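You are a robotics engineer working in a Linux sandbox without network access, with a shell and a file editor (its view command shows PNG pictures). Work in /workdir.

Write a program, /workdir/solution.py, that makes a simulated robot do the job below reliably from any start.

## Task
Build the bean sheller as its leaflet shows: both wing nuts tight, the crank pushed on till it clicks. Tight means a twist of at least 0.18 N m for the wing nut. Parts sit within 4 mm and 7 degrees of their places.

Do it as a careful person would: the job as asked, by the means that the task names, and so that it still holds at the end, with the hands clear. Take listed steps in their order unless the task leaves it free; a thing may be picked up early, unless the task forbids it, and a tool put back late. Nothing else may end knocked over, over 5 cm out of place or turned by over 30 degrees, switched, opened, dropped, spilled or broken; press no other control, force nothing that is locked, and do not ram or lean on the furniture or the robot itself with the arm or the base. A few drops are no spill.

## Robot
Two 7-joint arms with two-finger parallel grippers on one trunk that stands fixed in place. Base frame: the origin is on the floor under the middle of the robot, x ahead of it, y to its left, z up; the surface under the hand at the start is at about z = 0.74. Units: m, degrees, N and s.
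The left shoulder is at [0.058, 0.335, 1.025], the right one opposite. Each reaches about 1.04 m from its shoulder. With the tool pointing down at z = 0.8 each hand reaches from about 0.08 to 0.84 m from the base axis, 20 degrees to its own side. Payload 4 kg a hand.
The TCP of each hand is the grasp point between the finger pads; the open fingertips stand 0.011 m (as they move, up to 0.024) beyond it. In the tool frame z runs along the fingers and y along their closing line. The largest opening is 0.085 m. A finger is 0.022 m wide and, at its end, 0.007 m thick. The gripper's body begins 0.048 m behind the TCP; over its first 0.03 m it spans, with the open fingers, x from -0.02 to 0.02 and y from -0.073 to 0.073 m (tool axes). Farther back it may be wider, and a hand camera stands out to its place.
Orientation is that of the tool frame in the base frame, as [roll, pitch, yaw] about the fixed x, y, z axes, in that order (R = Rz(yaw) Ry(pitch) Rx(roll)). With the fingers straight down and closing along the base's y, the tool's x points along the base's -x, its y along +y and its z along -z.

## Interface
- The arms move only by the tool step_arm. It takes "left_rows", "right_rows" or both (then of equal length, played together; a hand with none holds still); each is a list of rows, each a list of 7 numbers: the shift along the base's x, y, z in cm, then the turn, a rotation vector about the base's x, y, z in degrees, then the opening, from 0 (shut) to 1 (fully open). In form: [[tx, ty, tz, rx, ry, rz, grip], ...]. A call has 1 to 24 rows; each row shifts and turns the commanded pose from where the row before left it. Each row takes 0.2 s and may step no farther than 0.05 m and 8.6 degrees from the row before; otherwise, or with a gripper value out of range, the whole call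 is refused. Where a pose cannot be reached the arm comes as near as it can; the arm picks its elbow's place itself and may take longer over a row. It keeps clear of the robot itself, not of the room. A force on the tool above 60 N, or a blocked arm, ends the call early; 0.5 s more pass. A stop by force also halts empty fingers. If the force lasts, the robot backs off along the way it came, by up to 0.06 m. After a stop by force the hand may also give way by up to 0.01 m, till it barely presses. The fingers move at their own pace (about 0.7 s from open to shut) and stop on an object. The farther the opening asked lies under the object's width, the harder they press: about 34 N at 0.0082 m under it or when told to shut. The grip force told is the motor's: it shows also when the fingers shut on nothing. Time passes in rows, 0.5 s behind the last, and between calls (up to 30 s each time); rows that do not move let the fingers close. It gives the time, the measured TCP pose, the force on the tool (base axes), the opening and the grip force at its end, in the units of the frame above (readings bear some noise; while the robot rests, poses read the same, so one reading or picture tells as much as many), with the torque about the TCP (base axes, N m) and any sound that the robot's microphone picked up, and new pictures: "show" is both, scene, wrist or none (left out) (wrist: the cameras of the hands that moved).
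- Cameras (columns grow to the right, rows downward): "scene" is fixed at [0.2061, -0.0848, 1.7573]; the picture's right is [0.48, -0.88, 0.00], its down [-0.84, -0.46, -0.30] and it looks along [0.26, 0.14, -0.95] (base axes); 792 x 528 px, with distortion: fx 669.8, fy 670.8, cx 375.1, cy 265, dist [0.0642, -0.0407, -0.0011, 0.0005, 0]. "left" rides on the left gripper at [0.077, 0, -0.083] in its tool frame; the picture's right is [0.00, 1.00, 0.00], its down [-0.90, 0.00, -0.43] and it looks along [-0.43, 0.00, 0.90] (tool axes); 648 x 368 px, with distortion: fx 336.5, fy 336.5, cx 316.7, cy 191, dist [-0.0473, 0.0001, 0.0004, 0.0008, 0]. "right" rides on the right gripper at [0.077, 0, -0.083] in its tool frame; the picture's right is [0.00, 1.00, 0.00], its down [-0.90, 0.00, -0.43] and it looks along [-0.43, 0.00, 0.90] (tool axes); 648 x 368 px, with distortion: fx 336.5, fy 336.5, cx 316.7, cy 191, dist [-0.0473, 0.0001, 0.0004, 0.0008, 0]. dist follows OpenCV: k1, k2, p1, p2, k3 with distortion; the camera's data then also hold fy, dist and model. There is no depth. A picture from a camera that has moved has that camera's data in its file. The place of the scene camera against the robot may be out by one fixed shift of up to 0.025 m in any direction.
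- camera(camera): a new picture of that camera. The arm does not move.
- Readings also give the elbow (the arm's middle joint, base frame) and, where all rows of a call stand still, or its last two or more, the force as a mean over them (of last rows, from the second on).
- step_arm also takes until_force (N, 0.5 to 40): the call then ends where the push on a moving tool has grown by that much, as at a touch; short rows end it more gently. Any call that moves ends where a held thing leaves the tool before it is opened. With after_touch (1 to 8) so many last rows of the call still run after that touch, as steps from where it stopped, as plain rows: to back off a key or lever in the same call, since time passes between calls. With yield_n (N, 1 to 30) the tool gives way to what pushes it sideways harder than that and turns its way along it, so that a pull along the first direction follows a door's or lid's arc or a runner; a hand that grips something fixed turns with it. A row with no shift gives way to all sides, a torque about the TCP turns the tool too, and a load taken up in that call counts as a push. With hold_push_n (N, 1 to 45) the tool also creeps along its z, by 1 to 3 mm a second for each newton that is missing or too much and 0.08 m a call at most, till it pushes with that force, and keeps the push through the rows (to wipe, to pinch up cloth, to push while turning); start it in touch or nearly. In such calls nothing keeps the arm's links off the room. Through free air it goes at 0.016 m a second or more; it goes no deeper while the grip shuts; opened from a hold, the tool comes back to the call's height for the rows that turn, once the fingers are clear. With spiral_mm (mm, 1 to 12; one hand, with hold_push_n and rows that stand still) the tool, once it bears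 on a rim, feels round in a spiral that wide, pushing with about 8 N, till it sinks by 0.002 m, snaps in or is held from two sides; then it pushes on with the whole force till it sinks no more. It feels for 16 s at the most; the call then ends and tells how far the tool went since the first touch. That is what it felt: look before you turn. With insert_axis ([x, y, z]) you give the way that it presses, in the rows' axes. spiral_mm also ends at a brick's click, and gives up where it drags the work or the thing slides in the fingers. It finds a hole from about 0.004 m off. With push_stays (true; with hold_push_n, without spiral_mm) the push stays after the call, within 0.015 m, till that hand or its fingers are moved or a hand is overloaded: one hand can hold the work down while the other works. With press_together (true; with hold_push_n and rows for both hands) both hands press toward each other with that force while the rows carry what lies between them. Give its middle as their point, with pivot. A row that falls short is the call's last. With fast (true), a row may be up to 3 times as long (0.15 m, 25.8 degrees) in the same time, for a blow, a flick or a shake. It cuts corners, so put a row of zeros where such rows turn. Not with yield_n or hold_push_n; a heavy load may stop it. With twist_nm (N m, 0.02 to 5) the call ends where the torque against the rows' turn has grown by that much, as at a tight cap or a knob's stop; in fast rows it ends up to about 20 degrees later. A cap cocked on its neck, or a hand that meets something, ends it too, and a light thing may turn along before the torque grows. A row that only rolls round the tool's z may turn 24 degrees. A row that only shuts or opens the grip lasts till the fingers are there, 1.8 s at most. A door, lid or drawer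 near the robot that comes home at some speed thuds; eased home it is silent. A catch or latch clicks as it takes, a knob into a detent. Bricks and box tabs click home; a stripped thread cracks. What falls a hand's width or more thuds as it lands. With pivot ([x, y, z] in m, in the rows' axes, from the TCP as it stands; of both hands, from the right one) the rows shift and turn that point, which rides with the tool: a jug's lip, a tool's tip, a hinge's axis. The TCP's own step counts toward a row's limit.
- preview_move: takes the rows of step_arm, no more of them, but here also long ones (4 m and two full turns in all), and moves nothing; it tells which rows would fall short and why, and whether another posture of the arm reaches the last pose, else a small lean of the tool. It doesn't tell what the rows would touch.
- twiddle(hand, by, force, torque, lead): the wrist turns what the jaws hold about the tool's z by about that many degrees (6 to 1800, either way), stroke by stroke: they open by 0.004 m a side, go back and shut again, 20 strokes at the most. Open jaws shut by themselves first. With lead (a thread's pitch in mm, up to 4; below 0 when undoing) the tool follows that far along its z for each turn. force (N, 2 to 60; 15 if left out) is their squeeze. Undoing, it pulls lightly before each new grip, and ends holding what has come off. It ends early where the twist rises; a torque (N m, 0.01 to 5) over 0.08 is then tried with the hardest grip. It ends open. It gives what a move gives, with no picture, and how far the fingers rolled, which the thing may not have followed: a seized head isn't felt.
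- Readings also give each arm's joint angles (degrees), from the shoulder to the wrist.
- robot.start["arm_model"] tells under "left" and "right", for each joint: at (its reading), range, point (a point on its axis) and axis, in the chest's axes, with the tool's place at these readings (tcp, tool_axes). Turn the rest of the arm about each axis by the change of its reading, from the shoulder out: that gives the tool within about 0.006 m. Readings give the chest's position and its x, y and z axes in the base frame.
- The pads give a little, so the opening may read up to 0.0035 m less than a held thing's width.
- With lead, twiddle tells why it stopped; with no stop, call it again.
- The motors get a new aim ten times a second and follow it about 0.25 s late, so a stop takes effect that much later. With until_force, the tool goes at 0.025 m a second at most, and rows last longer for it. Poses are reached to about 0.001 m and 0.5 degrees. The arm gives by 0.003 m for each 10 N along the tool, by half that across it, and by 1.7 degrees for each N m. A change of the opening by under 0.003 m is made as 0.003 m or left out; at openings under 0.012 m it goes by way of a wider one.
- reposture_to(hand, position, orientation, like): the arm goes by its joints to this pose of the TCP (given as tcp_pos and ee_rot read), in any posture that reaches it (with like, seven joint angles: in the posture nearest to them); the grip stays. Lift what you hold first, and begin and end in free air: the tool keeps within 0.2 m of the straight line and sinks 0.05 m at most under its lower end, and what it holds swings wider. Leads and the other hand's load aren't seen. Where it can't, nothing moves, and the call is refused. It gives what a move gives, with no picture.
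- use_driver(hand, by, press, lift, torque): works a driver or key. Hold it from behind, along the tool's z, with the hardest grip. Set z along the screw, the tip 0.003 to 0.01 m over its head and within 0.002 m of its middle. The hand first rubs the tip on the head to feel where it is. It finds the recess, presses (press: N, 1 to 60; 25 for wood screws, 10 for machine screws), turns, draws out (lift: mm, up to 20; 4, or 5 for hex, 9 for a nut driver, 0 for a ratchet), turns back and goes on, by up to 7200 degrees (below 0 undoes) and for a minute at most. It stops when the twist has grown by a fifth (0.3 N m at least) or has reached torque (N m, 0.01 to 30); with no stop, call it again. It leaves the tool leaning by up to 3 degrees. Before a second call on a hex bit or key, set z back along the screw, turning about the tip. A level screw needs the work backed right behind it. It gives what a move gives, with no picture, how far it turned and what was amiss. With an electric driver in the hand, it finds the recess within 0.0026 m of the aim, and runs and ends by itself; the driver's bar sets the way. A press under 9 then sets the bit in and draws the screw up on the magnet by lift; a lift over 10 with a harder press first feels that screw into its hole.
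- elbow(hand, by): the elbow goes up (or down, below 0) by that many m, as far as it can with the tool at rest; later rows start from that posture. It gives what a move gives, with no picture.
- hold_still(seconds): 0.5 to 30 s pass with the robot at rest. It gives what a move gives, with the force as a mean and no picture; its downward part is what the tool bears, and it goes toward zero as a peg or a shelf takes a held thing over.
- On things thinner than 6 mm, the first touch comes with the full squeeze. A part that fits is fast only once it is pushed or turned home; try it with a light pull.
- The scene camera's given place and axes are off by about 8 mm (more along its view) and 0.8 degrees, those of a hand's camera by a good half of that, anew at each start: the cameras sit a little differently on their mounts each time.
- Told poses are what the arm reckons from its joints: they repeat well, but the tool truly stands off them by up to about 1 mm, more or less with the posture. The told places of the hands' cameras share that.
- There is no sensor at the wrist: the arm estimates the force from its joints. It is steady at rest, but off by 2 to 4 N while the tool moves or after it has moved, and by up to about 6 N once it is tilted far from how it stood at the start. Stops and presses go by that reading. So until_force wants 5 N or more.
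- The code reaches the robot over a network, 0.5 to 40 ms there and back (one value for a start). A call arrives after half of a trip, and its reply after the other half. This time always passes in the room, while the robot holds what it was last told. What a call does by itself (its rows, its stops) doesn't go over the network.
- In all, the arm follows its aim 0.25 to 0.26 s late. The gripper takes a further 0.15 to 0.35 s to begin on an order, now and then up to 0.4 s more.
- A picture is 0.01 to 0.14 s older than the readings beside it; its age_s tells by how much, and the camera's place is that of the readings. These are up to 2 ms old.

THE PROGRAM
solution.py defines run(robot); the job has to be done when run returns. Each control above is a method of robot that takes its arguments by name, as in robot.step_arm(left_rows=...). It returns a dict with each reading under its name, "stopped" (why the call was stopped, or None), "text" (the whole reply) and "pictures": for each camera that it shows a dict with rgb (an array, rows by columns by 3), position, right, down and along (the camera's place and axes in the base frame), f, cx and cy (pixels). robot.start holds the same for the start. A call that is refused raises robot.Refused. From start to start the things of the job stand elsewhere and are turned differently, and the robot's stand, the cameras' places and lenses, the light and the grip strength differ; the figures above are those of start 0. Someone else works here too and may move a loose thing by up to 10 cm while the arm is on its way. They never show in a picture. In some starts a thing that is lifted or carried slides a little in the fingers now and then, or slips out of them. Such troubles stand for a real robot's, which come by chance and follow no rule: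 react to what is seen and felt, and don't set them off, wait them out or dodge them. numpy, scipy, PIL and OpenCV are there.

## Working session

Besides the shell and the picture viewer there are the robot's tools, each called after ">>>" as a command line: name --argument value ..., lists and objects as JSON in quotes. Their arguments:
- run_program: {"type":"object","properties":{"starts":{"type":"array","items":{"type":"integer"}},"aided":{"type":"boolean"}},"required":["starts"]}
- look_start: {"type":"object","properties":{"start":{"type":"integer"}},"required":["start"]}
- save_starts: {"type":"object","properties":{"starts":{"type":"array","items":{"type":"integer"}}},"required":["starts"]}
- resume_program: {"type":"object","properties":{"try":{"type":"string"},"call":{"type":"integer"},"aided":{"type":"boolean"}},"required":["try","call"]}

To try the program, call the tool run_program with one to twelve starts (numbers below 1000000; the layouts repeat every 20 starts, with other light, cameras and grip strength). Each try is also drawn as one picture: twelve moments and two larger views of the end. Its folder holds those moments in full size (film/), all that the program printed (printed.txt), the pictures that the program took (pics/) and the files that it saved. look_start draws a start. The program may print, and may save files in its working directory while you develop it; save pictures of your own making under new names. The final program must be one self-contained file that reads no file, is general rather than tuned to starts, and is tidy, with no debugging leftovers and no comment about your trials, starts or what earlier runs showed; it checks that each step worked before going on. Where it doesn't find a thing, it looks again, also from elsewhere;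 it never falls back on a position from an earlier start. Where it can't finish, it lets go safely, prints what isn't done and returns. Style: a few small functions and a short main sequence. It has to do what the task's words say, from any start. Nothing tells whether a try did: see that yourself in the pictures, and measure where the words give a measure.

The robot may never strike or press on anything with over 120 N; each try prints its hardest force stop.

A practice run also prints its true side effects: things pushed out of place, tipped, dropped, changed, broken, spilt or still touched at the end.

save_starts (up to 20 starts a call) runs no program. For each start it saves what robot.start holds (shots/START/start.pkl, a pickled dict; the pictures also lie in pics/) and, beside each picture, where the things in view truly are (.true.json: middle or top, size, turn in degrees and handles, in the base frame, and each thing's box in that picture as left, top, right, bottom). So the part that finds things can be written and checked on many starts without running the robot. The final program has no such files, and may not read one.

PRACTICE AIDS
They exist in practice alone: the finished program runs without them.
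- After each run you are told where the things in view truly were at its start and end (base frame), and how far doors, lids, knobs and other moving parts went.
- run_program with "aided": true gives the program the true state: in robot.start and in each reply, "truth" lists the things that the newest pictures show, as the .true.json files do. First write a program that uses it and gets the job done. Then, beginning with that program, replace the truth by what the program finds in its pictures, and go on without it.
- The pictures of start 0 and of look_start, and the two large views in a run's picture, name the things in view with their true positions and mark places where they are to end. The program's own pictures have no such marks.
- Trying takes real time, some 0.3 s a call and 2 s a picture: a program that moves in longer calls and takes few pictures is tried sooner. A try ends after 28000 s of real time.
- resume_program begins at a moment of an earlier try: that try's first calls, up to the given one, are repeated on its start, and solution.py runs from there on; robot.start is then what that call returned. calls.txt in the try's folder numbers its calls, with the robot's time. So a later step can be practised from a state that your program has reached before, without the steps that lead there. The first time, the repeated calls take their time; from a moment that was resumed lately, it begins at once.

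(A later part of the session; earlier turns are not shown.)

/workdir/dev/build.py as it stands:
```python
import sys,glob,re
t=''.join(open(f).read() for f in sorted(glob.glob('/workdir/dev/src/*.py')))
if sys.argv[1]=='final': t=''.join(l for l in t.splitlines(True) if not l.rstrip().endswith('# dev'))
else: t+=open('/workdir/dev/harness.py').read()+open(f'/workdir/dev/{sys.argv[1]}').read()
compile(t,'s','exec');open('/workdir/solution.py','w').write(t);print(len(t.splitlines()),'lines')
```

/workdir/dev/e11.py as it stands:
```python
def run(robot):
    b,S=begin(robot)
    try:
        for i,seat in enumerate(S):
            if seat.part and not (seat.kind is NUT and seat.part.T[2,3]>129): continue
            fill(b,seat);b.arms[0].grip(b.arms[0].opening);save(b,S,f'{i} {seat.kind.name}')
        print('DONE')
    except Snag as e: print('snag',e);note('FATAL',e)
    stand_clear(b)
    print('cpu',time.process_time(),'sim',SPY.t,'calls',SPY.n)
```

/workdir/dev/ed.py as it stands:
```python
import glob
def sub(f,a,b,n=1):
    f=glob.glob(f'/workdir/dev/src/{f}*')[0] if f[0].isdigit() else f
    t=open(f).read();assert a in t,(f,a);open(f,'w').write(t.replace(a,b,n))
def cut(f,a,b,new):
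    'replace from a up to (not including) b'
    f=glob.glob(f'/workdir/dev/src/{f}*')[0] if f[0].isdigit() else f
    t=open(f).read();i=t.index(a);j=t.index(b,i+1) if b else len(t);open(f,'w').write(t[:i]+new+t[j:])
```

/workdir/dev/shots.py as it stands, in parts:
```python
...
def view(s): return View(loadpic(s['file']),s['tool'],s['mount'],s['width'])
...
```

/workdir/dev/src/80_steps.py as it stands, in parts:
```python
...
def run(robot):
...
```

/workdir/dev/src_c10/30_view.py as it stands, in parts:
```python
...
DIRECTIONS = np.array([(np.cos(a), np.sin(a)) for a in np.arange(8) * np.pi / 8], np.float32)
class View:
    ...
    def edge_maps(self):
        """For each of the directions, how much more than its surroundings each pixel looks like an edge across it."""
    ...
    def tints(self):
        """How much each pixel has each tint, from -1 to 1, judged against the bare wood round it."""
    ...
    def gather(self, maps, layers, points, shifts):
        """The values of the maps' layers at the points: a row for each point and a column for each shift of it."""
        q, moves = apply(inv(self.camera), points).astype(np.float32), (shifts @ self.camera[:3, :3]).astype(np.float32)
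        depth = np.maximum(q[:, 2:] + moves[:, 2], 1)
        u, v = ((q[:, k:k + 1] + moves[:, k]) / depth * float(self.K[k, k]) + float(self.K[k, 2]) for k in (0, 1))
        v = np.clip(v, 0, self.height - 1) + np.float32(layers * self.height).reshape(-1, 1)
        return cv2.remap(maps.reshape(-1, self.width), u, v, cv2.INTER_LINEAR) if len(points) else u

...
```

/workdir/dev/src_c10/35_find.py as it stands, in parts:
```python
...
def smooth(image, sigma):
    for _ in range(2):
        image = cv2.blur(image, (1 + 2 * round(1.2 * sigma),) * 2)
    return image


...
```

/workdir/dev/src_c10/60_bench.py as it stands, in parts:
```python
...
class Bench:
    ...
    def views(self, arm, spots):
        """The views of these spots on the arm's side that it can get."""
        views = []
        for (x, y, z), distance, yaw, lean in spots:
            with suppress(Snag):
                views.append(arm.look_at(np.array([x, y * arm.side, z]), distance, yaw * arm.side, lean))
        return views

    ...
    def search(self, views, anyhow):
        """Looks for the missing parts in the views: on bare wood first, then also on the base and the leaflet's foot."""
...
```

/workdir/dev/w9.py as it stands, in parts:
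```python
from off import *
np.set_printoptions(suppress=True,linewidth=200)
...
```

```bash
cd /workdir/dev; cat src/30_view.py src/35_find.py
```

```text
# ---------------------------------------------------------------- pictures and edge fitting

DIRECTIONS = np.array([(np.cos(a), np.sin(a)) for a in np.arange(8) * np.pi / 8], np.float32)


class View:
    """One picture of a hand camera, freed of lens distortion, with the poses of the camera and of the tool."""

    def __init__(self, picture, tool, mount, opening):
        self.tool, self.mount, self.fingers = tool, mount, fingers(round(opening))
        self.K = np.array([[picture["f"], 0, picture["cx"]], [0, picture.get("fy", picture["f"]), picture["cy"]], [0, 0, 1]])
        self.height, self.width = picture["rgb"].shape[:2]
        dist = np.array(picture.get("dist", np.zeros(5)), float)
        maps = cv2.initUndistortRectifyMap(self.K, dist, None, self.K, (self.width, self.height), cv2.CV_32FC1)
        self.rgb = cv2.remap(np.ascontiguousarray(picture["rgb"]), *maps, cv2.INTER_CUBIC, borderMode=cv2.BORDER_REPLICATE)

    @property
    def camera(self):
        return self.tool @ self.mount

    @property
    def blockers(self):
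        return [(self.fingers, self.tool)]

    @cached_property
    def contrast(self):
        """Brightness and two colour differences, on a scale where shade counts about as much as light."""
        r, g, b = cv2.split(np.sqrt(cv2.GaussianBlur(self.rgb.astype(np.float32), (0, 0), 0.6) + 8) * 20)
        colour = cv2.GaussianBlur(cv2.merge([(r - g) * 1.6, ((r + g) / 2 - b) * 1.4]), (0, 0), 0.5)
        return np.dstack([(r + g + b) / 3, colour])

    @cached_property
    def edge_maps(self):
        """For each of the directions, how much more than its surroundings each pixel looks like an edge across it."""
        gx, gy = (cv2.Sobel(self.contrast, cv2.CV_32F, *order, scale=1 / 8) for order in ((1, 0), (0, 1)))
        xx, xy, yy = (np.einsum("ijk,ijk->ij", a, b) for a, b in ((gx, gx), (gx, gy), (gy, gy)))
        total = xx + yy + 1e-6
        strength = total / (total + 3 + 4 * np.median(total))
        maps = [((xx * c * c + 2 * xy * c * s + yy * s * s) / total) ** 4 * strength for c, s in DIRECTIONS]
        return np.array([cv2.GaussianBlur(m, (0, 0), 0.8) - 0.6 * cv2.blur(m, (13, 13)) for m in maps])

    @cached_property
    def soft_edge_maps(self):
        return np.array([cv2.GaussianBlur(layer, (0, 0), 2) for layer in self.edge_maps])

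    @cached_property
    def tints(self):
        """How much each pixel has each tint, from -1 to 1, judged against the bare wood round it."""
        plain = self.outline([(BOARD, pose())]) > self.outline([(BASE, pose()), (EASEL, pose((150, -20, TABLE))), *self.blockers])
        r, g, b = cv2.split(np.log(cv2.GaussianBlur(self.rgb.astype(np.float32), (0, 0), 0.8) + 6))
        colour = cv2.merge([r - g, g - b, (r + g + b) / 3])
        small, plain = colour[2::4, 2::4], plain[2::4, 2::4]
        wood = np.median(small[plain], axis=0) if plain.sum() > 200 else np.float32([0.12, 0.15, 4.8])
        for _ in range(4):
            bare = plain & (np.abs(small - wood)[..., :2].sum(2) < 0.12)
            change = cv2.GaussianBlur(np.dstack([small - wood, np.ones_like(small[..., 0])]) * bare[..., None], (0, 0), 6)
            wood = wood + change[..., :3] / (change[..., 3:] + 0.1)
        red, yellow, light = cv2.split(colour - cv2.resize(wood, (self.width, self.height)))
        grey = np.minimum((-red - yellow - 0.14) / 0.08, (red + 0.38) / 0.08)
        tints = {"red": (red - 0.3) / 0.15, "green": (-red - 0.35) / 0.1, "yellow": (yellow - 0.17) / 0.1, "steel": grey,
                 "white": np.minimum(grey, light / 0.15), "black": np.minimum(grey, (-light - 0.1) / 0.15)}
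        return {name: np.clip(value, -1, 1) for name, value in tints.items()}

    def outline(self, solids):
        """A mask of the pixels that the solids cover."""
        mask = np.zeros((self.height, self.width), np.uint8)
        for shape, T in solids:
            ahead = apply(inv(self.camera) @ T, shape.corners)[:, 2] > 10
            pixels = np.clip(self.project(apply(T, shape.corners)) * 16, -2 ** 18, 2 ** 18).astype(np.int32)
            for corners, front in zip(np.split(pixels, shape.starts), np.split(ahead, shape.starts)):
                if front.any():
                    cv2.fillConvexPoly(mask, cv2.convexHull(corners[front]), 1, shift=4)
        return mask

    def gather(self, maps, layers, points, shifts):
        """The values of the maps' layers at the points: a row for each point and a column for each shift of it."""
        q, moves = apply(inv(self.camera), points).astype(np.float32), (shifts @ self.camera[:3, :3]).astype(np.float32)
        depth = np.maximum(q[:, 2:] + moves[:, 2], 1)
        u, v = ((q[:, k:k + 1] + moves[:, k]) / depth * float(self.K[k, k]) + float(self.K[k, 2]) for k in (0, 1))
        v = np.clip(v, 0, self.height - 1) + np.float32(layers * self.height).reshape(-1, 1)
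        return cv2.remap(maps.reshape(-1, self.width), u, v, cv2.INTER_LINEAR) if len(points) else u

    def project(self, points):
        q = apply(inv(self.camera), points)
        return q[..., :2] / np.maximum(q[..., 2:], 1) * np.diag(self.K)[:2] + self.K[:2, 2]

    def rays(self, pixels):
        flat = (np.asarray(pixels, float) - self.K[:2, 2]) / np.diag(self.K)[:2]
        return unit(np.insert(flat, 2, 1, axis=-1) @ self.camera[:3, :3].T)

    def on_level(self, pixels, z):
        eye, rays = self.camera[:3, 3], self.rays(pixels)
        return eye + rays * ((z - eye[2]) / np.minimum(rays[..., 2:], -1e-3))

    def covers(self, pixels, margin=4):
        return np.all((pixels > margin) & (pixels < (self.width - 1 - margin, self.height - 1 - margin)), axis=-1)

    def edge_points(self, shape, T, others=(), crude=False):
        """The points and tangents of the shape's edges that this view should show."""
        eye = self.camera[:3, 3]
        local_eye, rows = apply(inv(T), eye), shape.lines
        facing = np.einsum("nkj,nj->nk", rows[:, 6:12].reshape(-1, 2, 3), unit(local_eye - rows[:, :3]))
        rows = rows[np.where(rows[:, 12] > 0, facing[:, 0] * facing[:, 1] < 0, facing.max(1) > 0.05)]
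        rows = rows[self.covers(self.project(apply(T, rows[:, :3])))]
        rows = rows[~shape.hides(rows[:, :3], local_eye)]
        points, tangents = apply(T, rows[:, :3]), rows[:, 3:6] @ T[:3, :3].T
        for other, place in [] if crude else [*others, *self.blockers]:
            sight, centre = unit(points - eye), apply(place, other.centre) - eye
            near = np.flatnonzero(np.linalg.norm(np.cross(sight, centre), axis=1) < other.radius)
            hidden = near[other.hides(apply(inv(place), points[near]), apply(inv(place), eye))]
            points, tangents = np.delete(points, hidden, 0), np.delete(tangents, hidden, 0)
        return points, tangents

    def shows(self, shape, T, others):
        """Whether most of the shape would be in plain sight at T."""
        whole = self.covers(self.project(apply(T, shape.corners))).all()
        return whole and len(self.edge_points(shape, T, others)[0]) > 0.7 * len(self.edge_points(shape, T, crude=True)[0])

    def across(self, points, tangents):
        """Pixels, edge normals in the picture, and the gradients of the pixel offset along these by the points."""
        pixels = self.project(points)
        along = unit(self.project(points + 0.1 * tangents) - pixels)
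        normals = np.c_[-along[:, 1], along[:, 0]]
        q = apply(inv(self.camera), points)
        scaled = normals * np.diag(self.K)[:2] / q[:, 2:]
        return pixels, normals, np.c_[scaled, -np.sum(scaled * q[:, :2], 1) / q[:, 2]] @ self.camera[:3, :3].T

    def shift_scores(self, points, tangents, reach):
        """How well these edges lie on the picture's, for each shift in the picture by up to so many pixels."""
        pixels, normals, _ = self.across(points, tangents)
        padded, total = np.pad(self.edge_maps, ((0, 0), (reach, reach), (reach, reach))), np.zeros((2 * reach + 1,) * 2)
        for (x, y), direction in zip(np.round(pixels).astype(int), np.abs(normals @ DIRECTIONS.T).argmax(1)):
            total += padded[direction, y:y + 2 * reach + 1, x:x + 2 * reach + 1]
        return total

    def find_edges(self, pixels, normals, reach):
        """How far along each normal the best edge lies (pixels), and its strength from 0 to 1."""
        steps = np.arange(-reach - 1, reach + 1.01, 0.5)
        grid = (pixels[:, None] + normals[:, None] * steps[:, None]).astype(np.float32)
        side = np.c_[normals[:, 1], -normals[:, 0]][:, None].astype(np.float32)
        profile = sum(cv2.remap(self.contrast, grid + side * s, None, cv2.INTER_LINEAR, borderMode=cv2.BORDER_REPLICATE)
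                      for s in (-1, 0, 1)) / 3
        slope = np.linalg.norm(profile[:, 2:] - profile[:, :-2], axis=2)
        before, here, after = slope[:, :-2], slope[:, 1:-1], slope[:, 2:]
        strength = here ** 2 / (here ** 2 + 6 ** 2) * ((here >= before) & (here >= after))
        i = np.arange(len(pixels)), np.argmax(strength * np.exp(-0.5 * (steps[2:-2] / (0.7 * reach)) ** 2), axis=1)
        bend = np.minimum(before[i] - 2 * here[i] + after[i], -1e-6)
        return steps[2:-2][i[1]] + np.clip(0.25 * (before[i] - after[i]) / bend, -0.25, 0.25), strength[i]


def edge_terms(view, points, tangents, reach):
    """Points, gradients, pixel offsets and robust weights of the edges found near the given ones."""
    if not len(points):
        return points, points, np.zeros(0), np.zeros(0)
    pixels, normals, gradients = view.across(points, tangents)
    offsets, strength = view.find_edges(pixels, normals, reach)
    return points, gradients, offsets, strength / (1 + (offsets / (0.4 * reach)) ** 2) ** 2


def twist_rows(points, gradients, origin):
    return np.c_[gradients, np.cross(points - origin, gradients)]


def spread(mm, degrees):
    """The stiffness of a prior with these standard deviations (one, or one for each axis)."""
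    return 1 / np.r_[np.broadcast_to(mm, 3), np.radians(np.broadcast_to(degrees, 3))] ** 2


def fit(shape, T, views, others=(), reaches=(6, 6, 4, 4, 3, 2, 2, 2), prior=spread(30, 60), pivot=np.zeros(3)):
    """The pose near T at which the shape's edges lie on those in the views, and the share of them that do."""
    anchor = T = T @ pose(pivot)
    for k, reach in enumerate(reaches):
        if k % 2 == 0:
            seen, seen_at = [view.edge_points(shape, T @ pose(-pivot), others) for view in views], T
        moved = T @ inv(seen_at)
        terms = [edge_terms(view, apply(moved, p), t @ moved[:3, :3].T, reach) for view, (p, t) in zip(views, seen)]
        points, gradients, offsets, weights = map(np.concatenate, zip(*terms))
        J = twist_rows(points, gradients, T[:3, 3])
        JW = J.T * weights * 0.5
        T = twisted(T, np.linalg.solve(JW @ J + np.diag(prior), JW @ offsets + prior * offset(T, anchor)))
    return T @ pose(-pivot), weights.sum() / (len(weights) + 10)


def support(shape, T, views, others=(), shifts=None):
    """How clearly the views show the shape's edges at T; or, more loosely, at each shift of T."""
    total, count = 0, 12
    for view in views:
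        points, tangents = view.edge_points(shape, T, others)
        directions = np.abs(view.across(points, tangents)[1] @ DIRECTIONS.T).argmax(1)
        maps, moves = (view.edge_maps, np.zeros((1, 3))) if shifts is None else (view.soft_edge_maps, shifts)
        total, count = total + view.gather(maps, directions, points, moves).sum(0), count + len(points)
    return (total[0] if shifts is None else total) / count


def locate(shape, trials, shifts, views, others, prior, pivot=np.zeros(3), doubt=0.012):
    """The best fit from the trial poses and their shifts, with its support.

    The first trial is the expected pose; each mm from it counts against a fit by doubt.
    """
    scores = np.array([support(shape, T, views, others, shifts) for T in trials]) - doubt / 3 * np.linalg.norm(shifts, axis=1)
    starts = [trials[0], *(shifted(trials[k], shifts[scores[k].argmax()]) for k in np.argsort(-scores.max(1))[:3])]
    fits = [fit(shape, T, views, others, (5, 4, 3, 3, 2, 2), prior, pivot)[0] for T in starts]
    supports = np.array([support(shape, T, views, others) for T in fits])
    best = np.argmax(supports - [doubt * np.linalg.norm(apply(T - trials[0], shape.corners), axis=1).mean() for T in fits])
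    return fits[best], supports[best]


def shift_terms(views, shape, poses, reach):
    """Like edge_terms for each view, but from the one shift in the picture that suits all these views best."""
    edges = [view.edge_points(shape, T) for view, T in zip(views, poses)]
    scores = sum(view.shift_scores(*seen, reach) for view, seen in zip(views, edges))
    shift = np.array(np.unravel_index(scores.argmax(), scores.shape))[::-1] - reach
    across = [view.across(*seen) for view, seen in zip(views, edges)]
    return [(points, gradients, normals @ shift, np.full(len(points), 0.3)) for (points, _), (_, normals, gradients) in zip(edges, across)]


def calibrate(T, views, reaches=(40, 12, 8, 6, 5, 4, 4, 3, 3, 3, 2, 2, 2, 2)):
    """Fits the base, near T, together with the mount of the camera that took the views; corrects that mount in place."""
    mount, anchor, nominal = views[0].mount, T, views[0].mount.copy()
    stiffness = np.r_[spread((30, 30, 5), (0.05, 0.05, 5)), spread(5, 0.6)]
    for reach in reaches:
        if reach > 6:
            base = [shift_terms([view], BASE, [T], reach)[0] for view in views]
            tips = [shift_terms(views, pad, [view.tool for view in views], reach) for pad in OPEN_PADS]
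        else:
            base = [edge_terms(view, *view.edge_points(BASE, T), reach) for view in views]
            tips = [[edge_terms(view, *view.edge_points(pad, view.tool), reach) for view in views] for pad in OPEN_PADS]
        H, g = np.diag(stiffness), stiffness * np.r_[offset(T, anchor), offset(mount, nominal)]
        for terms in [base, *tips]:
            for view, (points, gradients, offsets, weights) in zip(views, terms):
                by_camera = twist_rows(points, gradients, view.camera[:3, 3]) @ np.kron(np.eye(2), view.tool[:3, :3])
                J = np.c_[twist_rows(points, gradients, T[:3, 3]) * (terms is base), -by_camera]
                JW = J.T * weights * (0.2 if terms is base else 0.4 / len(views))
                H, g = H + JW @ J, g + JW @ offsets
        step = np.linalg.solve(H, g)
        T, mount[:] = twisted(T, step[:6]), twisted(mount, step[6:])
    return T, np.concatenate([weights for *_, weights in base]).mean()


# ---------------------------------------------------------------- finding parts

def grid(*spans):
    return np.stack(np.meshgrid(*spans, indexing="ij"), -1).reshape(-1, len(spans))


def smooth(image, sigma):
    for _ in range(2):
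        image = cv2.blur(image, (1 + 2 * round(1.2 * sigma),) * 2)
    return image


def mat_depth(points):
    """How far inside the mat's rim the points lie, along x and along y."""
    return np.minimum(points[..., :2] - (MAT_X[0], MAT_Y[0]), (MAT_X[1], MAT_Y[1]) - points[..., :2])


def upright(up):
    """The least turn that takes this direction to the vertical."""
    return turn(np.cross(up, Z) + 1e-9 * X, np.degrees(np.arccos(np.clip(up[2], -1, 1))))


def resting(kind, R, point, level):
    """The pose with the middle of the tinted pieces over the point and the lowest corner on the level."""
    return pose(np.r_[(point - R @ kind.patch.centre)[:2], level - (kind.shape.corners @ R[2]).min()], R)


def resting_poses(kind, point):
    """Each way that the part may lie near the point: flat (with its levels) or leaning on the mat's rim."""
    depth, reach = mat_depth(point), min(kind.shape.radius, 30)
    levels = [TABLE] * int(depth.min() < reach) + sorted({MAT, MAT + kind.perch}) * int(depth.min() > -reach)
    levels += [0] * int(BASE.distance(np.r_[point[:2], -1][None])[0] < 0)
    rim = np.eye(3)[depth.argmin()] * np.sign(point[depth.argmin()])
    leans = [turn(np.cross(Z, rim), np.degrees(np.arctan(9 / kind.shape.radius)))] * int(abs(depth.min()) < 0.8 * kind.shape.radius)
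    for up in kind.rests:
        period = kind.period(up)
        for yaw in np.linspace(0, period, round(period / np.clip(280 / kind.shape.radius, 5, 15)), endpoint=False):
            R = turn(Z, yaw) @ upright(up)
            yield resting(kind, R, point, 0), levels, False
            yield from ((resting(kind, lean @ R, point, 0), [TABLE + 1], True) for lean in leans)


@cache
def attitudes(kind):
    """Rotations spread evenly over all the ways that the part could be turned."""
    heights, angles, ups = np.linspace(-0.99, 0.99, 120), np.arange(120) * np.pi * (1 + 5 ** 0.5), []
    for up in np.c_[np.sqrt(1 - heights ** 2)[:, None] * np.c_[np.cos(angles), np.sin(angles)], heights]:
        if all(A[:3, :3] @ up @ other < 0.975 for other in ups for A in kind.alike):
            ups.append(up)
    return [turn(Z, yaw) @ upright(up) for up in ups for yaw in range(0, 360, 15)]


Sighting = namedtuple("Sighting", "score T agreement")
NOTHING = Sighting(0, None, 0)


def likeliest(sightings):
    return max(sightings, key=lambda sighting: sighting.score, default=NOTHING)


SEEN, PLAINLY_SEEN, BEYOND_DOUBT = 0.125, 0.2, 0.27
WOBBLES = [cv2.Rodrigues(np.radians(by))[0] for by in grid(range(-16, 17, 8), range(-16, 17, 8), (-8, 0, 8))]
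NEARBY = grid(range(-12, 13, 3), range(-12, 13, 3), range(-8, 25, 4))
FLAT, LEANING, ANYHOW = spread((10, 10, 0.5), (0.7, 0.7, 20)), spread((10, 10, 3), (8, 8, 20)), spread(10, 15)


class Search:
    """Looks for one kind of part in some views, leaving out what known things cover."""

    def __init__(self, kind, views, known):
        self.kind, self.views, self.known, self.maps = kind, views, known, {}
        self.free = [1 - cv2.dilate(view.outline(known + view.blockers), np.ones((3, 3), np.uint8)) for view in views]
        for free in self.free:
            free[[0, -1]] = 0
        self.tint = [view.tints[kind.tint] * free for view, free in zip(views, self.free)]

    def edges(self, k, sigma):
        if (k, sigma) not in self.maps:
            layers = np.array([smooth(layer, sigma) for layer in self.views[k].edge_maps])
            self.maps[k, sigma] = (layers * (1 + sigma / 2) - 0.08) * self.free[k]
        return self.maps[k, sigma]

    def seeds(self, middle, reach):
        """Points within reach of the middle that have the part's tint in all views, the likeliest first."""
        kind, size = self.kind, np.prod(self.kind.patch.high - self.kind.patch.low) ** (1 / 3)
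        heights = {round(apply(resting(kind, upright(up), X, level), kind.patch.centre)[2] / 10) * 10
                   for up in kind.rests for level in (TABLE, MAT + kind.perch)}
        cells = grid(*(np.arange(-r, r + 1, 5.0) + m for m, r in zip(middle, reach)), sorted(heights))
        votes, seen = np.zeros(len(cells)), np.full(len(cells), 0.7)
        for view, tint, free in zip(self.views, self.tint, self.free):
            pixels = view.project(cells)
            inside = view.covers(pixels)
            x, y = pixels[inside].astype(int).T
            blur = 0.25 * size * view.K[0, 0] / (view.camera[2, 3] + 40)
            free = np.float32(free * view.outline([(BOARD, pose())]))
            tinted = np.maximum(tint, 0)
            core, halo, weight, edgy = (smooth(image, blur * k)[y, x]
                                        for image, k in ((tinted * free, 1), (tinted, 3), (free, 1), (view.edge_maps.max(0), 2)))
            votes[inside] += np.sqrt(np.maximum(core - 0.8 * halo, 0) * np.clip(edgy / 0.1, 0, 1))
            seen[inside] += weight * 0.8 + 0.2
        votes /= seen
        while votes.max() > 0.2:
            seed = peak = cells[votes.argmax()]
            for _ in range(3):
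                near = np.linalg.norm(cells - seed, axis=1) < kind.patch.radius
                seed = np.average(cells[near], axis=0, weights=votes[near] ** 4)
            votes[np.linalg.norm((cells - peak)[:, :2], axis=1) < 0.7 * size + 8] = 0
            yield seed

    def best_views(self, point, count=4):
        """The indices of the views that show the point most freely and closely."""
        near = point + grid((-1, 0, 1), (-1, 0, 1), (0,)) * 0.6 * self.kind.patch.radius
        worth = [view.gather(np.float32(free), np.zeros(9), near, np.zeros((1, 3))).mean() ** 2 / np.linalg.norm(view.camera[:3, 3] - point)
                 for view, free in zip(self.views, self.free)]
        return [k for k in np.argsort(worth)[::-1][:count] if worth[k] > 0.15 * max(worth)]

    def evidence(self, T, chosen, shifts=np.zeros((1, 3)), most=400, blur=0):
        """For each shift of T, the sums of the edges' and the tint's evidence; and the most that either could be."""
        sums, full, centre = np.zeros((2, len(shifts))), np.full(2, 1e-6), apply(T, self.kind.patch.centre)
        for k in chosen:
            view = self.views[k]
            scale = view.K[0, 0] / np.linalg.norm(view.camera[:3, 3] - centre)
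            points, tangents = view.edge_points(self.kind.shape, T, crude=True)
            step = 1 + len(points) // most
            directions = np.abs(view.across(points[::step], tangents[::step])[1] @ DIRECTIONS.T).argmax(1)
            sums[0] += view.gather(self.edges(k, round(blur * 336 / (view.camera[2, 3] + 40))), directions, points[::step], shifts).sum(0) * step * self.kind.shape.spacing * scale
            stride = max(2, round(scale * self.kind.patch.radius / (0.4 * np.sqrt(most))))
            inside = view.on_level(np.argwhere(view.outline([(self.kind.patch, T)])[::stride, ::stride])[:, ::-1] * stride, centre[2])
            sums[1] += view.gather(self.tint[k], np.zeros(len(inside)), inside, shifts).sum(0) * stride ** 2 / scale / 16
            full += len(points) * self.kind.shape.spacing * scale, len(inside) * stride ** 2 / scale / 16
        return sums, full

    def settle(self, T, chosen, prior, reaches=(6, 4, 3, 3, 2, 2)):
        """The part as fitted from T on, with its score and how well the edges, and a little the tint, agree with it."""
        T = fit(self.kind.shape, T, [self.views[k] for k in chosen], self.known, reaches, prior)[0]
        sums, full = self.evidence(T, chosen)
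        return Sighting(sums.sum() * (1 if prior is FLAT else 0.95), T, sums[:, 0] / full @ (1, 0.05))

    def place(self, seed, reach=None):
        """The likeliest sighting of the part at rest near the seed."""
        kind, chosen = self.kind, self.best_views(seed)
        span = np.arange(-1, 1.01, 1 / 7) * (reach or np.clip(0.5 * kind.shape.radius, 10, 24))
        trials = []
        for T, levels, leaning in resting_poses(kind, seed):
            shifts = grid(levels, span, span)[:, ::-1]
            scores = self.evidence(T, chosen[:3], shifts, 120, 0.3 * (span[1] - span[0]))[0].sum(0)
            trials += [(row.max(), shifted(T, moves[row.argmax()]), leaning)
                       for row, moves in zip(np.split(scores, len(levels)), np.split(shifts, len(levels)))]
        best = likeliest(self.settle(T, chosen, LEANING if leaning else FLAT) for _, T, leaning in sorted(trials, key=lambda trial: -trial[0])[:8])
        return likeliest([best, self.settle(best.T, chosen, ANYHOW)])

    def sift(self, poses, shifts, chosen, blur):
        """The likeliest sighting that comes of these poses and their shifts."""
        scores = np.array([self.evidence(T, chosen[:3], shifts, 120, blur)[0].sum(0) for T in poses])
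        return likeliest(self.settle(shifted(poses[k], shifts[scores[k].argmax()]), chosen, ANYHOW, (4 + 2 * blur, 6, 4, 3, 3, 2, 2))
                         for k in np.argsort(-scores.max(1))[:14])

    def place_anyhow(self, seed):
        """Like place, for a part that has fallen on other things; nothing unless it is plain to see."""
        kind, chosen = self.kind, self.best_views(seed)
        span = np.arange(-1, 1.01, 1 / 4) * np.clip(0.35 * kind.shape.radius, 10, 24)
        best = self.sift([resting(kind, R, seed, 0) for R in attitudes(kind)], grid(span, span, (TABLE, MAT, -2, 10)), chosen, span[-1] / 8)
        centre, ends = apply(best.T, kind.shape.centre), half_turns((X, kind.shape.centre))
        wobbles = [pose(centre, R) @ pose(-centre) @ best.T @ end for R in WOBBLES for end in ends]
        best = likeliest([best, self.sift(wobbles, NEARBY, chosen, 1.5)])
        whole = any(self.views[k].shows(kind.shape, best.T, []) for k in chosen)
        return best if whole and best.agreement > PLAINLY_SEEN else NOTHING

    def confirm(self, T):
        """The sighting of the part at T, unless it clearly lies otherwise there."""
        best, centre = self.settle(T, range(len(self.views)), FLAT), apply(T, self.kind.patch.centre)
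        if self.best_views(centre):
            for rival, margin in ((self.place(centre, 8), 0.04), (self.place_anyhow(centre), 0.1)):
                best = rival if rival.score > best.score + margin * abs(best.score) else best
        return best

    def find(self, anyhow):
        """Like place, or if need be and allowed like place_anyhow, for anywhere on the table."""
        best, seeds = NOTHING, list(itertools.islice(self.seeds((30, 0), (280, 540)), 14))
        for method, count, enough in [(self.place, 14, PLAINLY_SEEN), (self.place_anyhow, 4 * anyhow, BEYOND_DOUBT)]:
            for seed in seeds[:count]:
                if best.agreement < enough and (sighting := method(seed)).agreement > SEEN:
                    best = likeliest([best, sighting])
        return best


def find_leaflet(views):
    """The leaflet's pose and the share of its edges that the views bear out."""
    search, fits = Search(LEAFLET, views, [(BASE, pose())]), []
    trials = [pose((170, 20, TABLE), turn(Z, yaw)) for yaw in range(-14, 15, 2)]
    shifts = grid(np.arange(-120, 121, 4), np.arange(-51, 52, 3), [0])[:, (1, 0, 2)]
    scores = np.array([search.evidence(T, range(len(views)), shifts, 150, 1.5)[0].T @ (1, 0.2) for T in trials])
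    for _ in range(8):
        k, i = np.unravel_index(scores.argmax(), scores.shape)
        fits.append(fit(SHEET, shifted(trials[k], shifts[i]), views, prior=spread((10, 10, 0.3), (0.1, 1, 5))))
        scores[:, np.abs(shifts[:, 1] - shifts[i, 1]) < 9] = -np.inf
    return max(fits, key=lambda result: result[1])
```

```bash
cd /workdir/dev; python3 build.py e11.py; cat > rep.sh <<'E'
for d in /workdir/runs/$1_*; do echo "== $d"; grep -E "SNAG|FATAL|gone|refused" $d/log.txt | cut -c1-150; grep -E "stopped True|push .* True" $d/log.txt | cut -c1-120
grep -ohE "heard: [a-z, ]*" $d/texts.txt | sort | uniq -c | tr '\n' ' '; echo; echo moves $(grep -c "\] move " $d/log.txt) spirals $(grep -c "\] spiral " $d/log.txt) taps $(grep -c "\] tap " $d/log.txt); done
E
```

```text
2077 lines
```

>>> run_program --starts '[106,116,119,101,104,109,111,113]' --aided false

```text
start 106: the simulator could not run this start; take another

start 116: the simulator could not run this start; take another

start 119: the simulator could not run this start; take another

start 101: the simulator could not run this start; take another

start 104: the simulator could not run this start; take another

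start 109: the simulator could not run this start; take another

start 111: the simulator could not run this start; take another

start 113: the simulator could not run this start; take another
```

```bash
df -h /workdir /tmp | cat; free -m; ps aux --sort=-%mem | head -8 | cut -c1-200; ls -t /workdir/runs | head -12; du -sh /workdir/runs /workdir/dev
```

```text
Filesystem      Size  Used Avail Use% Mounted on
/dev/vda        252G  4.2G   77G   6% /
/dev/vda        252G  4.2G   77G   6% /
               total        used        free      shared  buff/cache   available
Mem:            3984         316        3705          13         174        3668
Swap:              0           0           0
USER       PID %CPU %MEM    VSZ   RSS TTY      STAT START   TIME COMMAND
root         1  0.3  0.3  67688 15080 ?        S<Ll Jan01   5:10 /process_api --firecracker-init --addr 0.0.0.0:2024 --max-ws-buffer-size 32768 --block-local-connections --log-vsock-port 5002 --contro
agent     4884  0.0  0.1   7112  4232 ?        R    04:20   0:00 ps aux --sort=-%mem
agent     4886  0.0  0.0   7696  3348 ?        S    04:20   0:00 cut -c1-200
agent      449  0.0  0.0   6060  3280 ?        Ss   Jan01   0:02 bash /dev/fd/3
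agent     4877  0.0  0.0   6060  3276 ?        S    04:20   0:00 bash /dev/fd/3
agent     4885  0.0  0.0   7696  3232 ?        S    04:20   0:00 head -8
034_start116
034_start104
034_start109
034_start101
034_start119
034_start106
034_start113
034_start111
033_start103
032_start103
031_start103
031_start114
2.7G	/workdir/runs
1.5M	/workdir/dev
```

```bash
cd /workdir/runs; for d in 034_*; do echo $d $(ls $d | tr '\n' ' '); tail -2 $d/log.txt 2>/dev/null | cut -c1-200; cat $d/printed.txt 2>/dev/null | tail -5; done; ls -la --time-style=full-iso 034_start106
```

```text
034_start101 log.txt pics printed.txt shots.pkl solution.py texts.txt
[40 163s] found black roller [-25.36 295.1    5.58  -0.79   0.    -0.29] 0.29 
[40 163s] found pod pan [-208.28  -61.92  -15.      0.36    0.52  174.11] 0.3 
034_start104 log.txt pics printed.txt shots.pkl solution.py texts.txt
[39 147s] found black roller [-25.36 295.02   5.24  -0.51   0.    -0.2 ] 0.33 
[39 147s] found pod pan [-159.63  -39.75  -14.68    0.02    1.17  116.03] 0.29 
034_start106 log.txt pics printed.txt shots.pkl solution.py texts.txt
[39 146s] found top plate [-169.87  295.18   -5.56   -0.06   -0.06   -0.3 ] 0.5 
[39 146s] found gear guard [163.17 280.36 -25.97   0.12  -0.21 -19.78] 0.3 
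034_start109 log.txt pics printed.txt shots.pkl solution.py texts.txt
[40 174s] found black roller [-26.01 294.74   5.84  -0.84   0.    -0.1 ] 0.31 
[40 174s] found pod pan [-176.42  -66.14  -15.04    2.27    0.16  169.39] 0.29 
034_start111 log.txt pics printed.txt shots.pkl solution.py texts.txt
[39 151s] found black roller [-25.72 295.04   5.44  -0.66   0.    -0.08] 0.31 
[39 151s] found pod pan [-171.04   62.64  -14.78   -0.15    0.15    5.1 ] 0.3 
034_start113 log.txt pics printed.txt shots.pkl solution.py texts.txt
[39 149s] found gear guard [ 18.27 311.5  -13.21  -0.15  -0.09  85.  ] 0.48 
[39 149s] found feed chute [ 150.53  333.36  -26.25    0.59   -0.05 -120.25] 0.34 
034_start116 log.txt pics printed.txt shots.pkl solution.py texts.txt
[40 174s] found black roller [-24.93 295.77   5.58  -0.62   0.    -0.27] 0.3 
[40 174s] found pod pan [-174.31   95.87  -14.77    0.94   -0.52  100.03] 0.3 
034_start119 log.txt pics printed.txt shots.pkl solution.py texts.txt
[39 147s] found black roller [-25.74 295.12   6.28  -0.84   0.    -0.2 ] 0.29 
[39 147s] found pod pan [-196.44   86.08  -15.01    0.02   -0.03    0.21] 0.26 
total 148
drwxr-xr-x  4 agent agent   4096 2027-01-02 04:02:49.812690957 +0000 .
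drwxr-xr-x 92 agent agent   4096 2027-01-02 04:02:30.052690235 +0000 ..
drwxr-xr-x  2 agent agent   4096 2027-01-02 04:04:01.616693582 +0000 .link
-rw-r--r--  1 agent agent    295 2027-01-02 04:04:14.756694062 +0000 log.txt
drwxr-xr-x  2 agent agent   4096 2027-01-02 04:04:01.612119246 +0000 pics
-rw-r--r--  1 agent agent      0 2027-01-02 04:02:12.199230267 +0000 printed.txt
-rw-r--r--  1 agent agent  12010 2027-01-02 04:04:01.628693582 +0000 shots.pkl
-rw-r--r--  1 agent agent 110692 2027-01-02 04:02:11.873062047 +0000 solution.py
-rw-r--r--  1 agent agent   3212 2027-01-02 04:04:01.628693582 +0000 texts.txt
```

```bash
cd /workdir/dev; export OMP_NUM_THREADS=1; sed -i 's/^from off import \*/from off import *\nimport dry; dry.wrong=lambda *a:""/' mem.py; python3 mem.py 031_start114 > mem0.txt 2>&1; cat mem0.txt; cp -r src src_c10b; python3 - <<'E'
from ed import *
sub('30','''class View:
''','''def packed(values):
    """Values between about -1 and 1 as bytes, to save memory."""
    return np.clip(values * np.float32(100) + np.float32(128.5), 0, 255).astype(np.uint8)


def unpacked(values):
    return (np.float32(values) - 128) / 100


class View:
''')
sub('30','''on a scale where shade counts about as much as light."""''','''in steps of 1 / 32 on a scale where shade counts about as much as light."""''')
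sub('30','return np.dstack([(r + g + b) / 3, colour])','return np.int16(np.dstack([(r + g + b) / 3, colour]) * 32)')
sub('30','*order, scale=1 / 8)','*order, scale=1 / 256)')
sub('30','''        maps = [((xx * c * c + 2 * xy * c * s + yy * s * s) / total) ** 4 * strength for c, s in DIRECTIONS]
        return np.array([cv2.GaussianBlur(m, (0, 0), 0.8) - 0.6 * cv2.blur(m, (13, 13)) for m in maps])''',
'''        maps = (((xx * c * c + 2 * xy * c * s + yy * s * s) / total) ** 4 * strength for c, s in DIRECTIONS)
        return np.array([packed(cv2.GaussianBlur(m, (0, 0), 0.8) - 0.6 * cv2.blur(m, (13, 13))) for m in maps])''')
sub('30','return {name: np.clip(value, -1, 1) for','return {name: packed(np.clip(value, -1, 1)) for')
sub('30',"The values of the maps' layers","The values of the packed maps' layers")
sub('30','return cv2.remap(maps.reshape(-1, self.width), u, v, cv2.INTER_LINEAR) if len(points) else u','return unpacked(cv2.remap(maps.reshape(-1, self.width), u, v, cv2.INTER_LINEAR)) if len(points) else u')
sub('30','np.pad(self.edge_maps, ((0, 0), (reach, reach), (reach, reach))), np.zeros','np.pad(self.edge_maps, ((0, 0), (reach, reach), (reach, reach)), constant_values=128), np.zeros')
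sub('30','''sum(cv2.remap(self.contrast, grid + side * s, None, cv2.INTER_LINEAR, borderMode=cv2.BORDER_REPLICATE)
                      for s in (-1, 0, 1)) / 3''','''sum(cv2.remap(self.contrast, grid + side * s, None, cv2.INTER_LINEAR, borderMode=cv2.BORDER_REPLICATE) / (3 * 32)
                      for s in (-1, 0, 1))''')
sub('35','self.tint = [view.tints[kind.tint] * free for','self.tint = [packed(unpacked(view.tints[kind.tint]) * free) for')
sub('35','''            layers = np.array([smooth(layer, sigma) for layer in self.views[k].edge_maps])
            self.maps[k, sigma] = (layers * (1 + sigma / 2) - 0.08) * self.free[k]
''','''            layers = (smooth(unpacked(layer), sigma) * (1 + sigma / 2) - 0.08 for layer in self.views[k].edge_maps)
            self.maps[k, sigma] = np.array([packed(layer * self.free[k]) for layer in layers])
''')
sub('35','''            tinted = np.maximum(tint, 0)
''','''            tinted, edges = np.maximum(unpacked(tint), 0), unpacked(view.edge_maps.max(0))
''')
sub('35','''(smooth(image, blur * k)[y, x]
                                        for image, k in ((tinted * free, 1), (tinted, 3), (free, 1), (view.edge_maps.max(0), 2)))''','''(smooth(image, blur * k)[y, x] for image, k in ((tinted * free, 1), (tinted, 3), (free, 1), (edges, 2)))''')
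sub('35','view.gather(np.float32(free), np.zeros(9)','view.gather(packed(free), np.zeros(9)')
E
python3 mem.py 031_start114; grep -n "edge_maps\|\.tints\|\.tint\b\|contrast" src/*.py | cut -c1-140
```

```text
numpy cv2                    now 43 peak 43 MB  cpu 0.1
scipy                        now 77 peak 77 MB  cpu 0.4
import                       now 85 peak 84 MB  cpu 0.5
bench                        now 89 peak 89 MB  cpu 0.8
16 views                     now 194 peak 194 MB  cpu 2.4
[178.1  57.8 -25.3  -0.1  -0.3   1.6]
leaflet                      now 521 peak 521 MB  cpu 4.7
search                       now 514 peak 608 MB  cpu 63.8
top plate [-170.2  295.4   -6.     0.2    0.5    0. ] [np.float64(0.0)]
gear guard [156.2 366.  -16.1 -77.7  55.5 -55.6] [np.float64(0.0)]
feed chute [ 78.1 395.1 -14.   -0.7   0.2 179.8] [np.float64(0.0)]
crank [-119.9 -185.6   -4.8    0.3   -0.3    0.1] [np.float64(0.0)]
white roller [-95.4 295.    5.6  -0.2   0.   -0. ] [np.float64(0.0)]
black roller [-25.3 295.5   5.4  -0.7   0.   -0.4] [np.float64(0.0)]
pod pan [-167.1   15.3  -14.9    0.5    0.6   -0.1] [np.float64(0.0)]
side frame [  70.   250.6  -14.3   -0.1    0.2 -179.8] [np.float64(0.0), np.float64(59.9)]
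side frame [ 69.9 190.7 -15.1   0.2   0.2  -0. ] [np.float64(59.9), np.float64(0.0)]
red buffer [  23.6 -253.4  -13.8    0.3    0.  -180. ] [np.float64(0.0), np.float64(124.3)]
red buffer [ 147.3 -252.   -26.     0.2    0.2 -180. ] [np.float64(124.3), np.float64(0.0)]
brass bearing [  87.7 -217.1  -13.9   -0.1   -1.2  127. ] [np.float64(0.0), np.float64(85.6)]
brass bearing [ 136.  -287.8  -13.7   62.    78.7   79.8] [np.float64(85.6), np.float64(0.0)]
black bearing [  85.6 -305.   -13.1    0.3    0.1    0.3] [np.float64(0.0), np.float64(46.6)]
black bearing [  39.8 -296.2  -14.1    0.4   -0.3  118. ] [np.float64(46.6), np.float64(0.0)]
white bearing [ 162.3 -339.1  -11.6   13.2  -89.5   13.9] [np.float64(0.0), np.float64(225.7)]
white bearing [  15.4 -167.8  -13.2    0.1   -0.3   88.8] [np.float64(225.7), np.float64(0.0)]
wing nut [-168.7 -107.2   -7.4   42.8  100.7  100.1] [np.float64(0.0), np.float64(323.9)]
wing nut [ -76.9 -417.6  -19.3   85.6   58.3   91.7] [np.float64(323.9), np.float64(0.0)]
review                       now 514 peak 608 MB  cpu 139.2
freed                        now 482 peak 608 MB  cpu 139.2
planned                      now 523 peak 608 MB  cpu 394.2
numpy cv2                    now 43 peak 43 MB  cpu 0.2
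scipy                        now 77 peak 77 MB  cpu 0.5
import                       now 85 peak 85 MB  cpu 0.6
bench                        now 89 peak 89 MB  cpu 0.9
16 views                     now 141 peak 141 MB  cpu 2.8
[178.1  57.8 -25.3  -0.1  -0.3   1.6]
leaflet                      now 237 peak 237 MB  cpu 5.2
search                       now 244 peak 256 MB  cpu 100.6
Still running in the background as job /tmp/bash_jobs.1000/9cf8cab0f0f6 (pid 5014).
```

```bash
cd /workdir/dev; export OMP_NUM_THREADS=1; sed -n '1,/^print(show(find_leaflet/p' mem.py > mem2.py; cat >> mem2.py <<'E'
import cProfile,pstats
b.parts=[];cProfile.run('b.search(views,False)','prof');rss('search');pstats.Stats('prof').sort_stats('tottime').print_stats(14)
E
python3 mem2.py 031_start114 | cut -c1-150; cat /tmp/bash_jobs.1000/9cf8cab0f0f6/stdout | tail -45
```

```text
numpy cv2                    now 43 peak 43 MB  cpu 0.1
scipy                        now 77 peak 77 MB  cpu 0.4
import                       now 85 peak 85 MB  cpu 0.5
bench                        now 89 peak 89 MB  cpu 0.8
16 views                     now 141 peak 141 MB  cpu 2.5
[178.1  57.8 -25.3  -0.1  -0.3   1.6]
leaflet                      now 239 peak 238 MB  cpu 4.5
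search                       now 245 peak 258 MB  cpu 132.6
Sat Jan  2 04:33:45 2027    prof

         94228978 function calls (94225078 primitive calls) in 131.397 seconds

   Ordered by: internal time
   List reduced from 262 to 14 due to restriction <14>

   ncalls  tottime  percall  cumtime  percall filename:lineno(function)
  4048219   12.406    0.000   12.406    0.000 {method 'reduce' of 'numpy.ufunc' objects}
   248565    9.226    0.000   26.717    0.000 /workdir/dev/src/10_geom.py:136(hides)
    66585    6.978    0.000   67.534    0.001 /workdir/dev/src/30_view.py:109(edge_points)
  1320319    5.861    0.000    6.186    0.000 /workdir/dev/src/10_geom.py:39(apply)
    43568    3.663    0.000    3.663    0.000 {remap}
   909755    3.654    0.000    7.462    0.000 /workdir/dev/src/10_geom.py:35(inv)
   245248    3.404    0.000    8.613    0.000 /workdir/dev/src/30_view.py:94(project)
    17515    2.686    0.000   59.008    0.003 /workdir/dev/src/35_find.py:118(evidence)
     7424    2.599    0.000    2.599    0.000 {blur}


white roller [-95.4 295.    5.6  -0.2   0.   -0. ] [np.float64(0.0)]
black roller [-25.3 295.5   5.4  -0.7   0.   -0.4] [np.float64(0.0)]
pod pan [-167.1   15.3  -14.9    0.5    0.6   -0.1] [np.float64(0.0)]
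side frame [  70.   250.6  -14.3   -0.1    0.2 -179.8] [np.float64(0.0), np.float64(59.9)]
side frame [ 69.9 190.7 -15.1   0.2   0.2  -0. ] [np.float64(59.9), np.float64(0.0)]
red buffer [  23.6 -253.4  -13.8    0.3    0.  -180. ] [np.float64(0.0), np.float64(124.3)]
red buffer [ 147.3 -252.   -26.     0.2    0.2 -180. ] [np.float64(124.3), np.float64(0.0)]
brass bearing [  87.7 -217.1  -13.9   -0.1   -1.2  127. ] [np.float64(0.0), np.float64(85.6)]
brass bearing [ 136.  -287.8  -13.7   62.    78.7   79.8] [np.float64(85.6), np.float64(0.0)]
black bearing [  85.6 -305.   -13.1    0.3    0.1    0.3] [np.float64(0.0), np.float64(46.6)]
black bearing [  39.8 -296.2  -14.1    0.4   -0.3  118. ] [np.float64(46.6), np.float64(0.0)]
white bearing [ 162.3 -339.1  -11.6   13.2  -89.5   13.9] [np.float64(0.0), np.float64(225.7)]
white bearing [  15.4 -167.8  -13.2    0.1   -0.3   88.8] [np.float64(225.7), np.float64(0.0)]
wing nut [-168.7 -107.2   -7.4   42.8  100.7  100.1] [np.float64(0.0), np.float64(323.9)]
wing nut [ -76.9 -417.6  -19.3   85.6   58.3   91.7] [np.float64(323.9), np.float64(0.0)]
review                       now 514 peak 608 MB  cpu 139.2
freed                        now 482 peak 608 MB  cpu 139.2
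planned                      now 523 peak 608 MB  cpu 394.2
numpy cv2                    now 43 peak 43 MB  cpu 0.2
scipy                        now 77 peak 77 MB  cpu 0.5
import                       now 85 peak 85 MB  cpu 0.6
bench                        now 89 peak 89 MB  cpu 0.9
16 views                     now 141 peak 141 MB  cpu 2.8
[178.1  57.8 -25.3  -0.1  -0.3   1.6]
leaflet                      now 237 peak 237 MB  cpu 5.2
search                       now 244 peak 256 MB  cpu 100.6
top plate [-169.9  295.3   -5.4    0.2   -0.1    0.1] [np.float64(0.8)]
gear guard [153.5 366.  -10.4  59.3  83.2  82.9] [np.float64(6.3)]
feed chute [ 80.  395.1 -25.8  -0.2  -0.1 179.9] [np.float64(12.0)]
crank [-119.9 -185.6   -4.6    0.4   -0.3    0.2] [np.float64(0.2)]
white roller [-95.2 294.9   6.   -0.5  -0.    0.2] [np.float64(0.5)]
black roller [-25.5 295.3   5.7  -0.5   0.   -0.3] [np.float64(0.3)]
side frame [ 69.7 250.6 -14.3   0.    0.3   0.2] [np.float64(0.3), np.float64(59.8)]
side frame [ 70.1 190.8 -14.4   0.    0.1   0.1] [np.float64(59.8), np.float64(0.7)]
red buffer [  23.6 -253.4  -13.5    0.3    0.  -180. ] [np.float64(0.2), np.float64(124.3)]
red buffer [ 147.5 -251.9  -25.9    0.3    0.3 -180. ] [np.float64(124.5), np.float64(0.2)]
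brass bearing [  87.6 -217.3  -13.7   -0.    -1.   127.1] [np.float64(0.3), np.float64(85.6)]
brass bearing [ 136.3 -287.7  -14.    61.7   79.1   80. ] [np.float64(85.6), np.float64(0.4)]
black bearing [  85.7 -304.9  -12.9    0.3    0.1    0.2] [np.float64(0.3), np.float64(46.7)]
black bearing [  39.7 -296.4  -13.1    0.2   -0.3  119. ] [np.float64(46.8), np.float64(1.0)]
white bearing [  15.4 -167.9  -13.     0.1   -0.1   88.7] [np.float64(225.5), np.float64(0.2)]
wing nut [-168.7 -107.2   -6.6   27.1  100.2   88.3] [np.float64(0.8), np.float64(323.9)]
wing nut [-206.4   29.4   -6.4   71.3   73.2   68. ] [np.float64(141.7), np.float64(465.5)]
review                       now 237 peak 271 MB  cpu 244.8
freed                        now 237 peak 271 MB  cpu 244.8
```

```bash
cd /workdir/dev; export OMP_NUM_THREADS=1; kill -- -$(cat /tmp/bash_jobs.1000/9cf8cab0f0f6/pid); python3 - <<'E'
from ed import *
sub('30','u, v, cv2.INTER_LINEAR)) if len','u, v, cv2.INTER_LINEAR, borderValue=128)) if len')
E
sed -i '/^for seat in S:/,$d' mem.py; python3 mem.py 031_start114; grep -n "edge_maps\|\.tints\|\.tint\b\|contrast" src/*.py | cut -c1-140
```

```text
numpy cv2                    now 43 peak 43 MB  cpu 0.1
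scipy                        now 77 peak 77 MB  cpu 0.4
import                       now 85 peak 85 MB  cpu 0.5
bench                        now 89 peak 89 MB  cpu 0.8
16 views                     now 141 peak 141 MB  cpu 2.4
[178.1  57.8 -25.3  -0.1  -0.3   1.6]
leaflet                      now 239 peak 239 MB  cpu 4.5
search                       now 238 peak 254 MB  cpu 68.7
top plate [-170.2  295.4   -6.     0.2    0.5    0. ] [np.float64(0.0)]
gear guard [156.2 366.  -16.1 -77.7  55.4 -55.6] [np.float64(0.0)]
feed chute [ 78.2 395.1 -14.   -0.7   0.2 179.8] [np.float64(0.0)]
crank [-119.9 -185.6   -4.8    0.3   -0.3    0.1] [np.float64(0.0)]
white roller [-95.4 295.    5.6  -0.2   0.   -0. ] [np.float64(0.0)]
black roller [-25.3 295.5   5.4  -0.7   0.   -0.4] [np.float64(0.0)]
pod pan [-167.1   15.3  -14.9    0.5    0.6   -0.1] [np.float64(0.0)]
side frame [  70.   250.6  -14.3   -0.1    0.2 -179.8] [np.float64(0.0), np.float64(59.9)]
side frame [ 69.9 190.7 -15.1   0.2   0.2  -0. ] [np.float64(59.9), np.float64(0.0)]
red buffer [  23.6 -253.4  -13.8    0.3    0.  -180. ] [np.float64(0.0), np.float64(124.3)]
red buffer [ 147.3 -252.   -26.     0.2    0.2 -180. ] [np.float64(124.4), np.float64(0.0)]
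brass bearing [  87.7 -217.1  -13.9   -0.1   -1.3  127. ] [np.float64(0.0), np.float64(85.6)]
brass bearing [ 136.  -287.8  -13.7   62.    78.7   79.8] [np.float64(85.6), np.float64(0.0)]
black bearing [  85.6 -305.   -13.1    0.3    0.1    0.3] [np.float64(0.0), np.float64(46.6)]
black bearing [  39.8 -296.2  -14.1    0.3   -0.3  118. ] [np.float64(46.6), np.float64(0.0)]
white bearing [ 162.3 -339.1  -11.5   13.2  -89.5   13.9] [np.float64(0.0), np.float64(225.7)]
white bearing [  15.4 -167.8  -13.2    0.1   -0.3   88.8] [np.float64(225.7), np.float64(0.0)]
wing nut [-168.7 -107.2   -7.4   42.8  100.7  100.1] [np.float64(0.0), np.float64(323.9)]
wing nut [ -76.9 -417.6  -19.4   85.6   58.1   91.8] [np.float64(323.9), np.float64(0.1)]
review                       now 238 peak 254 MB  cpu 139.9
freed                        now 238 peak 254 MB  cpu 139.9
src/20_models.py:103:        self.name, self.shape, self.tint, self.rests, self.grips = name, shape, tint, unit(np.array(rests, float)), gri
src/30_view.py:37:    def contrast(self):
src/30_view.py:44:    def edge_maps(self):
src/30_view.py:46:        gx, gy = (cv2.Sobel(self.contrast, cv2.CV_32F, *order, scale=1 / 256) for order in ((1, 0), (0, 1)))
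src/30_view.py:54:    def soft_edge_maps(self):
src/30_view.py:55:        return np.array([cv2.GaussianBlur(layer, (0, 0), 2) for layer in self.edge_maps])
src/30_view.py:142:        padded, total = np.pad(self.edge_maps, ((0, 0), (reach, reach), (reach, reach)), constant_values=128), np.zeros((
src/30_view.py:152:        profile = sum(cv2.remap(self.contrast, grid + side * s, None, cv2.INTER_LINEAR, borderMode=cv2.BORDER_REPLICATE) 
src/30_view.py:201:        maps, moves = (view.edge_maps, np.zeros((1, 3))) if shifts is None else (view.soft_edge_maps, shifts)
src/35_find.py:77:        self.tint = [packed(unpacked(view.tints[kind.tint]) * free) for view, free in zip(views, self.free)]
src/35_find.py:81:            layers = (smooth(unpacked(layer), sigma) * (1 + sigma / 2) - 0.08 for layer in self.views[k].edge_maps)
src/35_find.py:92:        for view, tint, free in zip(self.views, self.tint, self.free):
src/35_find.py:98:            tinted, edges = np.maximum(unpacked(tint), 0), unpacked(view.edge_maps.max(0))
src/35_find.py:130:            sums[1] += view.gather(self.tint[k], np.zeros(len(inside)), inside, shifts).sum(0) * stride ** 2 / scale / 16
```

```bash
cd /workdir/dev; python3 build.py e11.py; rm -rf ../runs/034_*; free -m
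```

```text
2085 lines
               total        used        free      shared  buff/cache   available
Mem:            3984         324        3574          13         315        3660
Swap:              0           0           0
```

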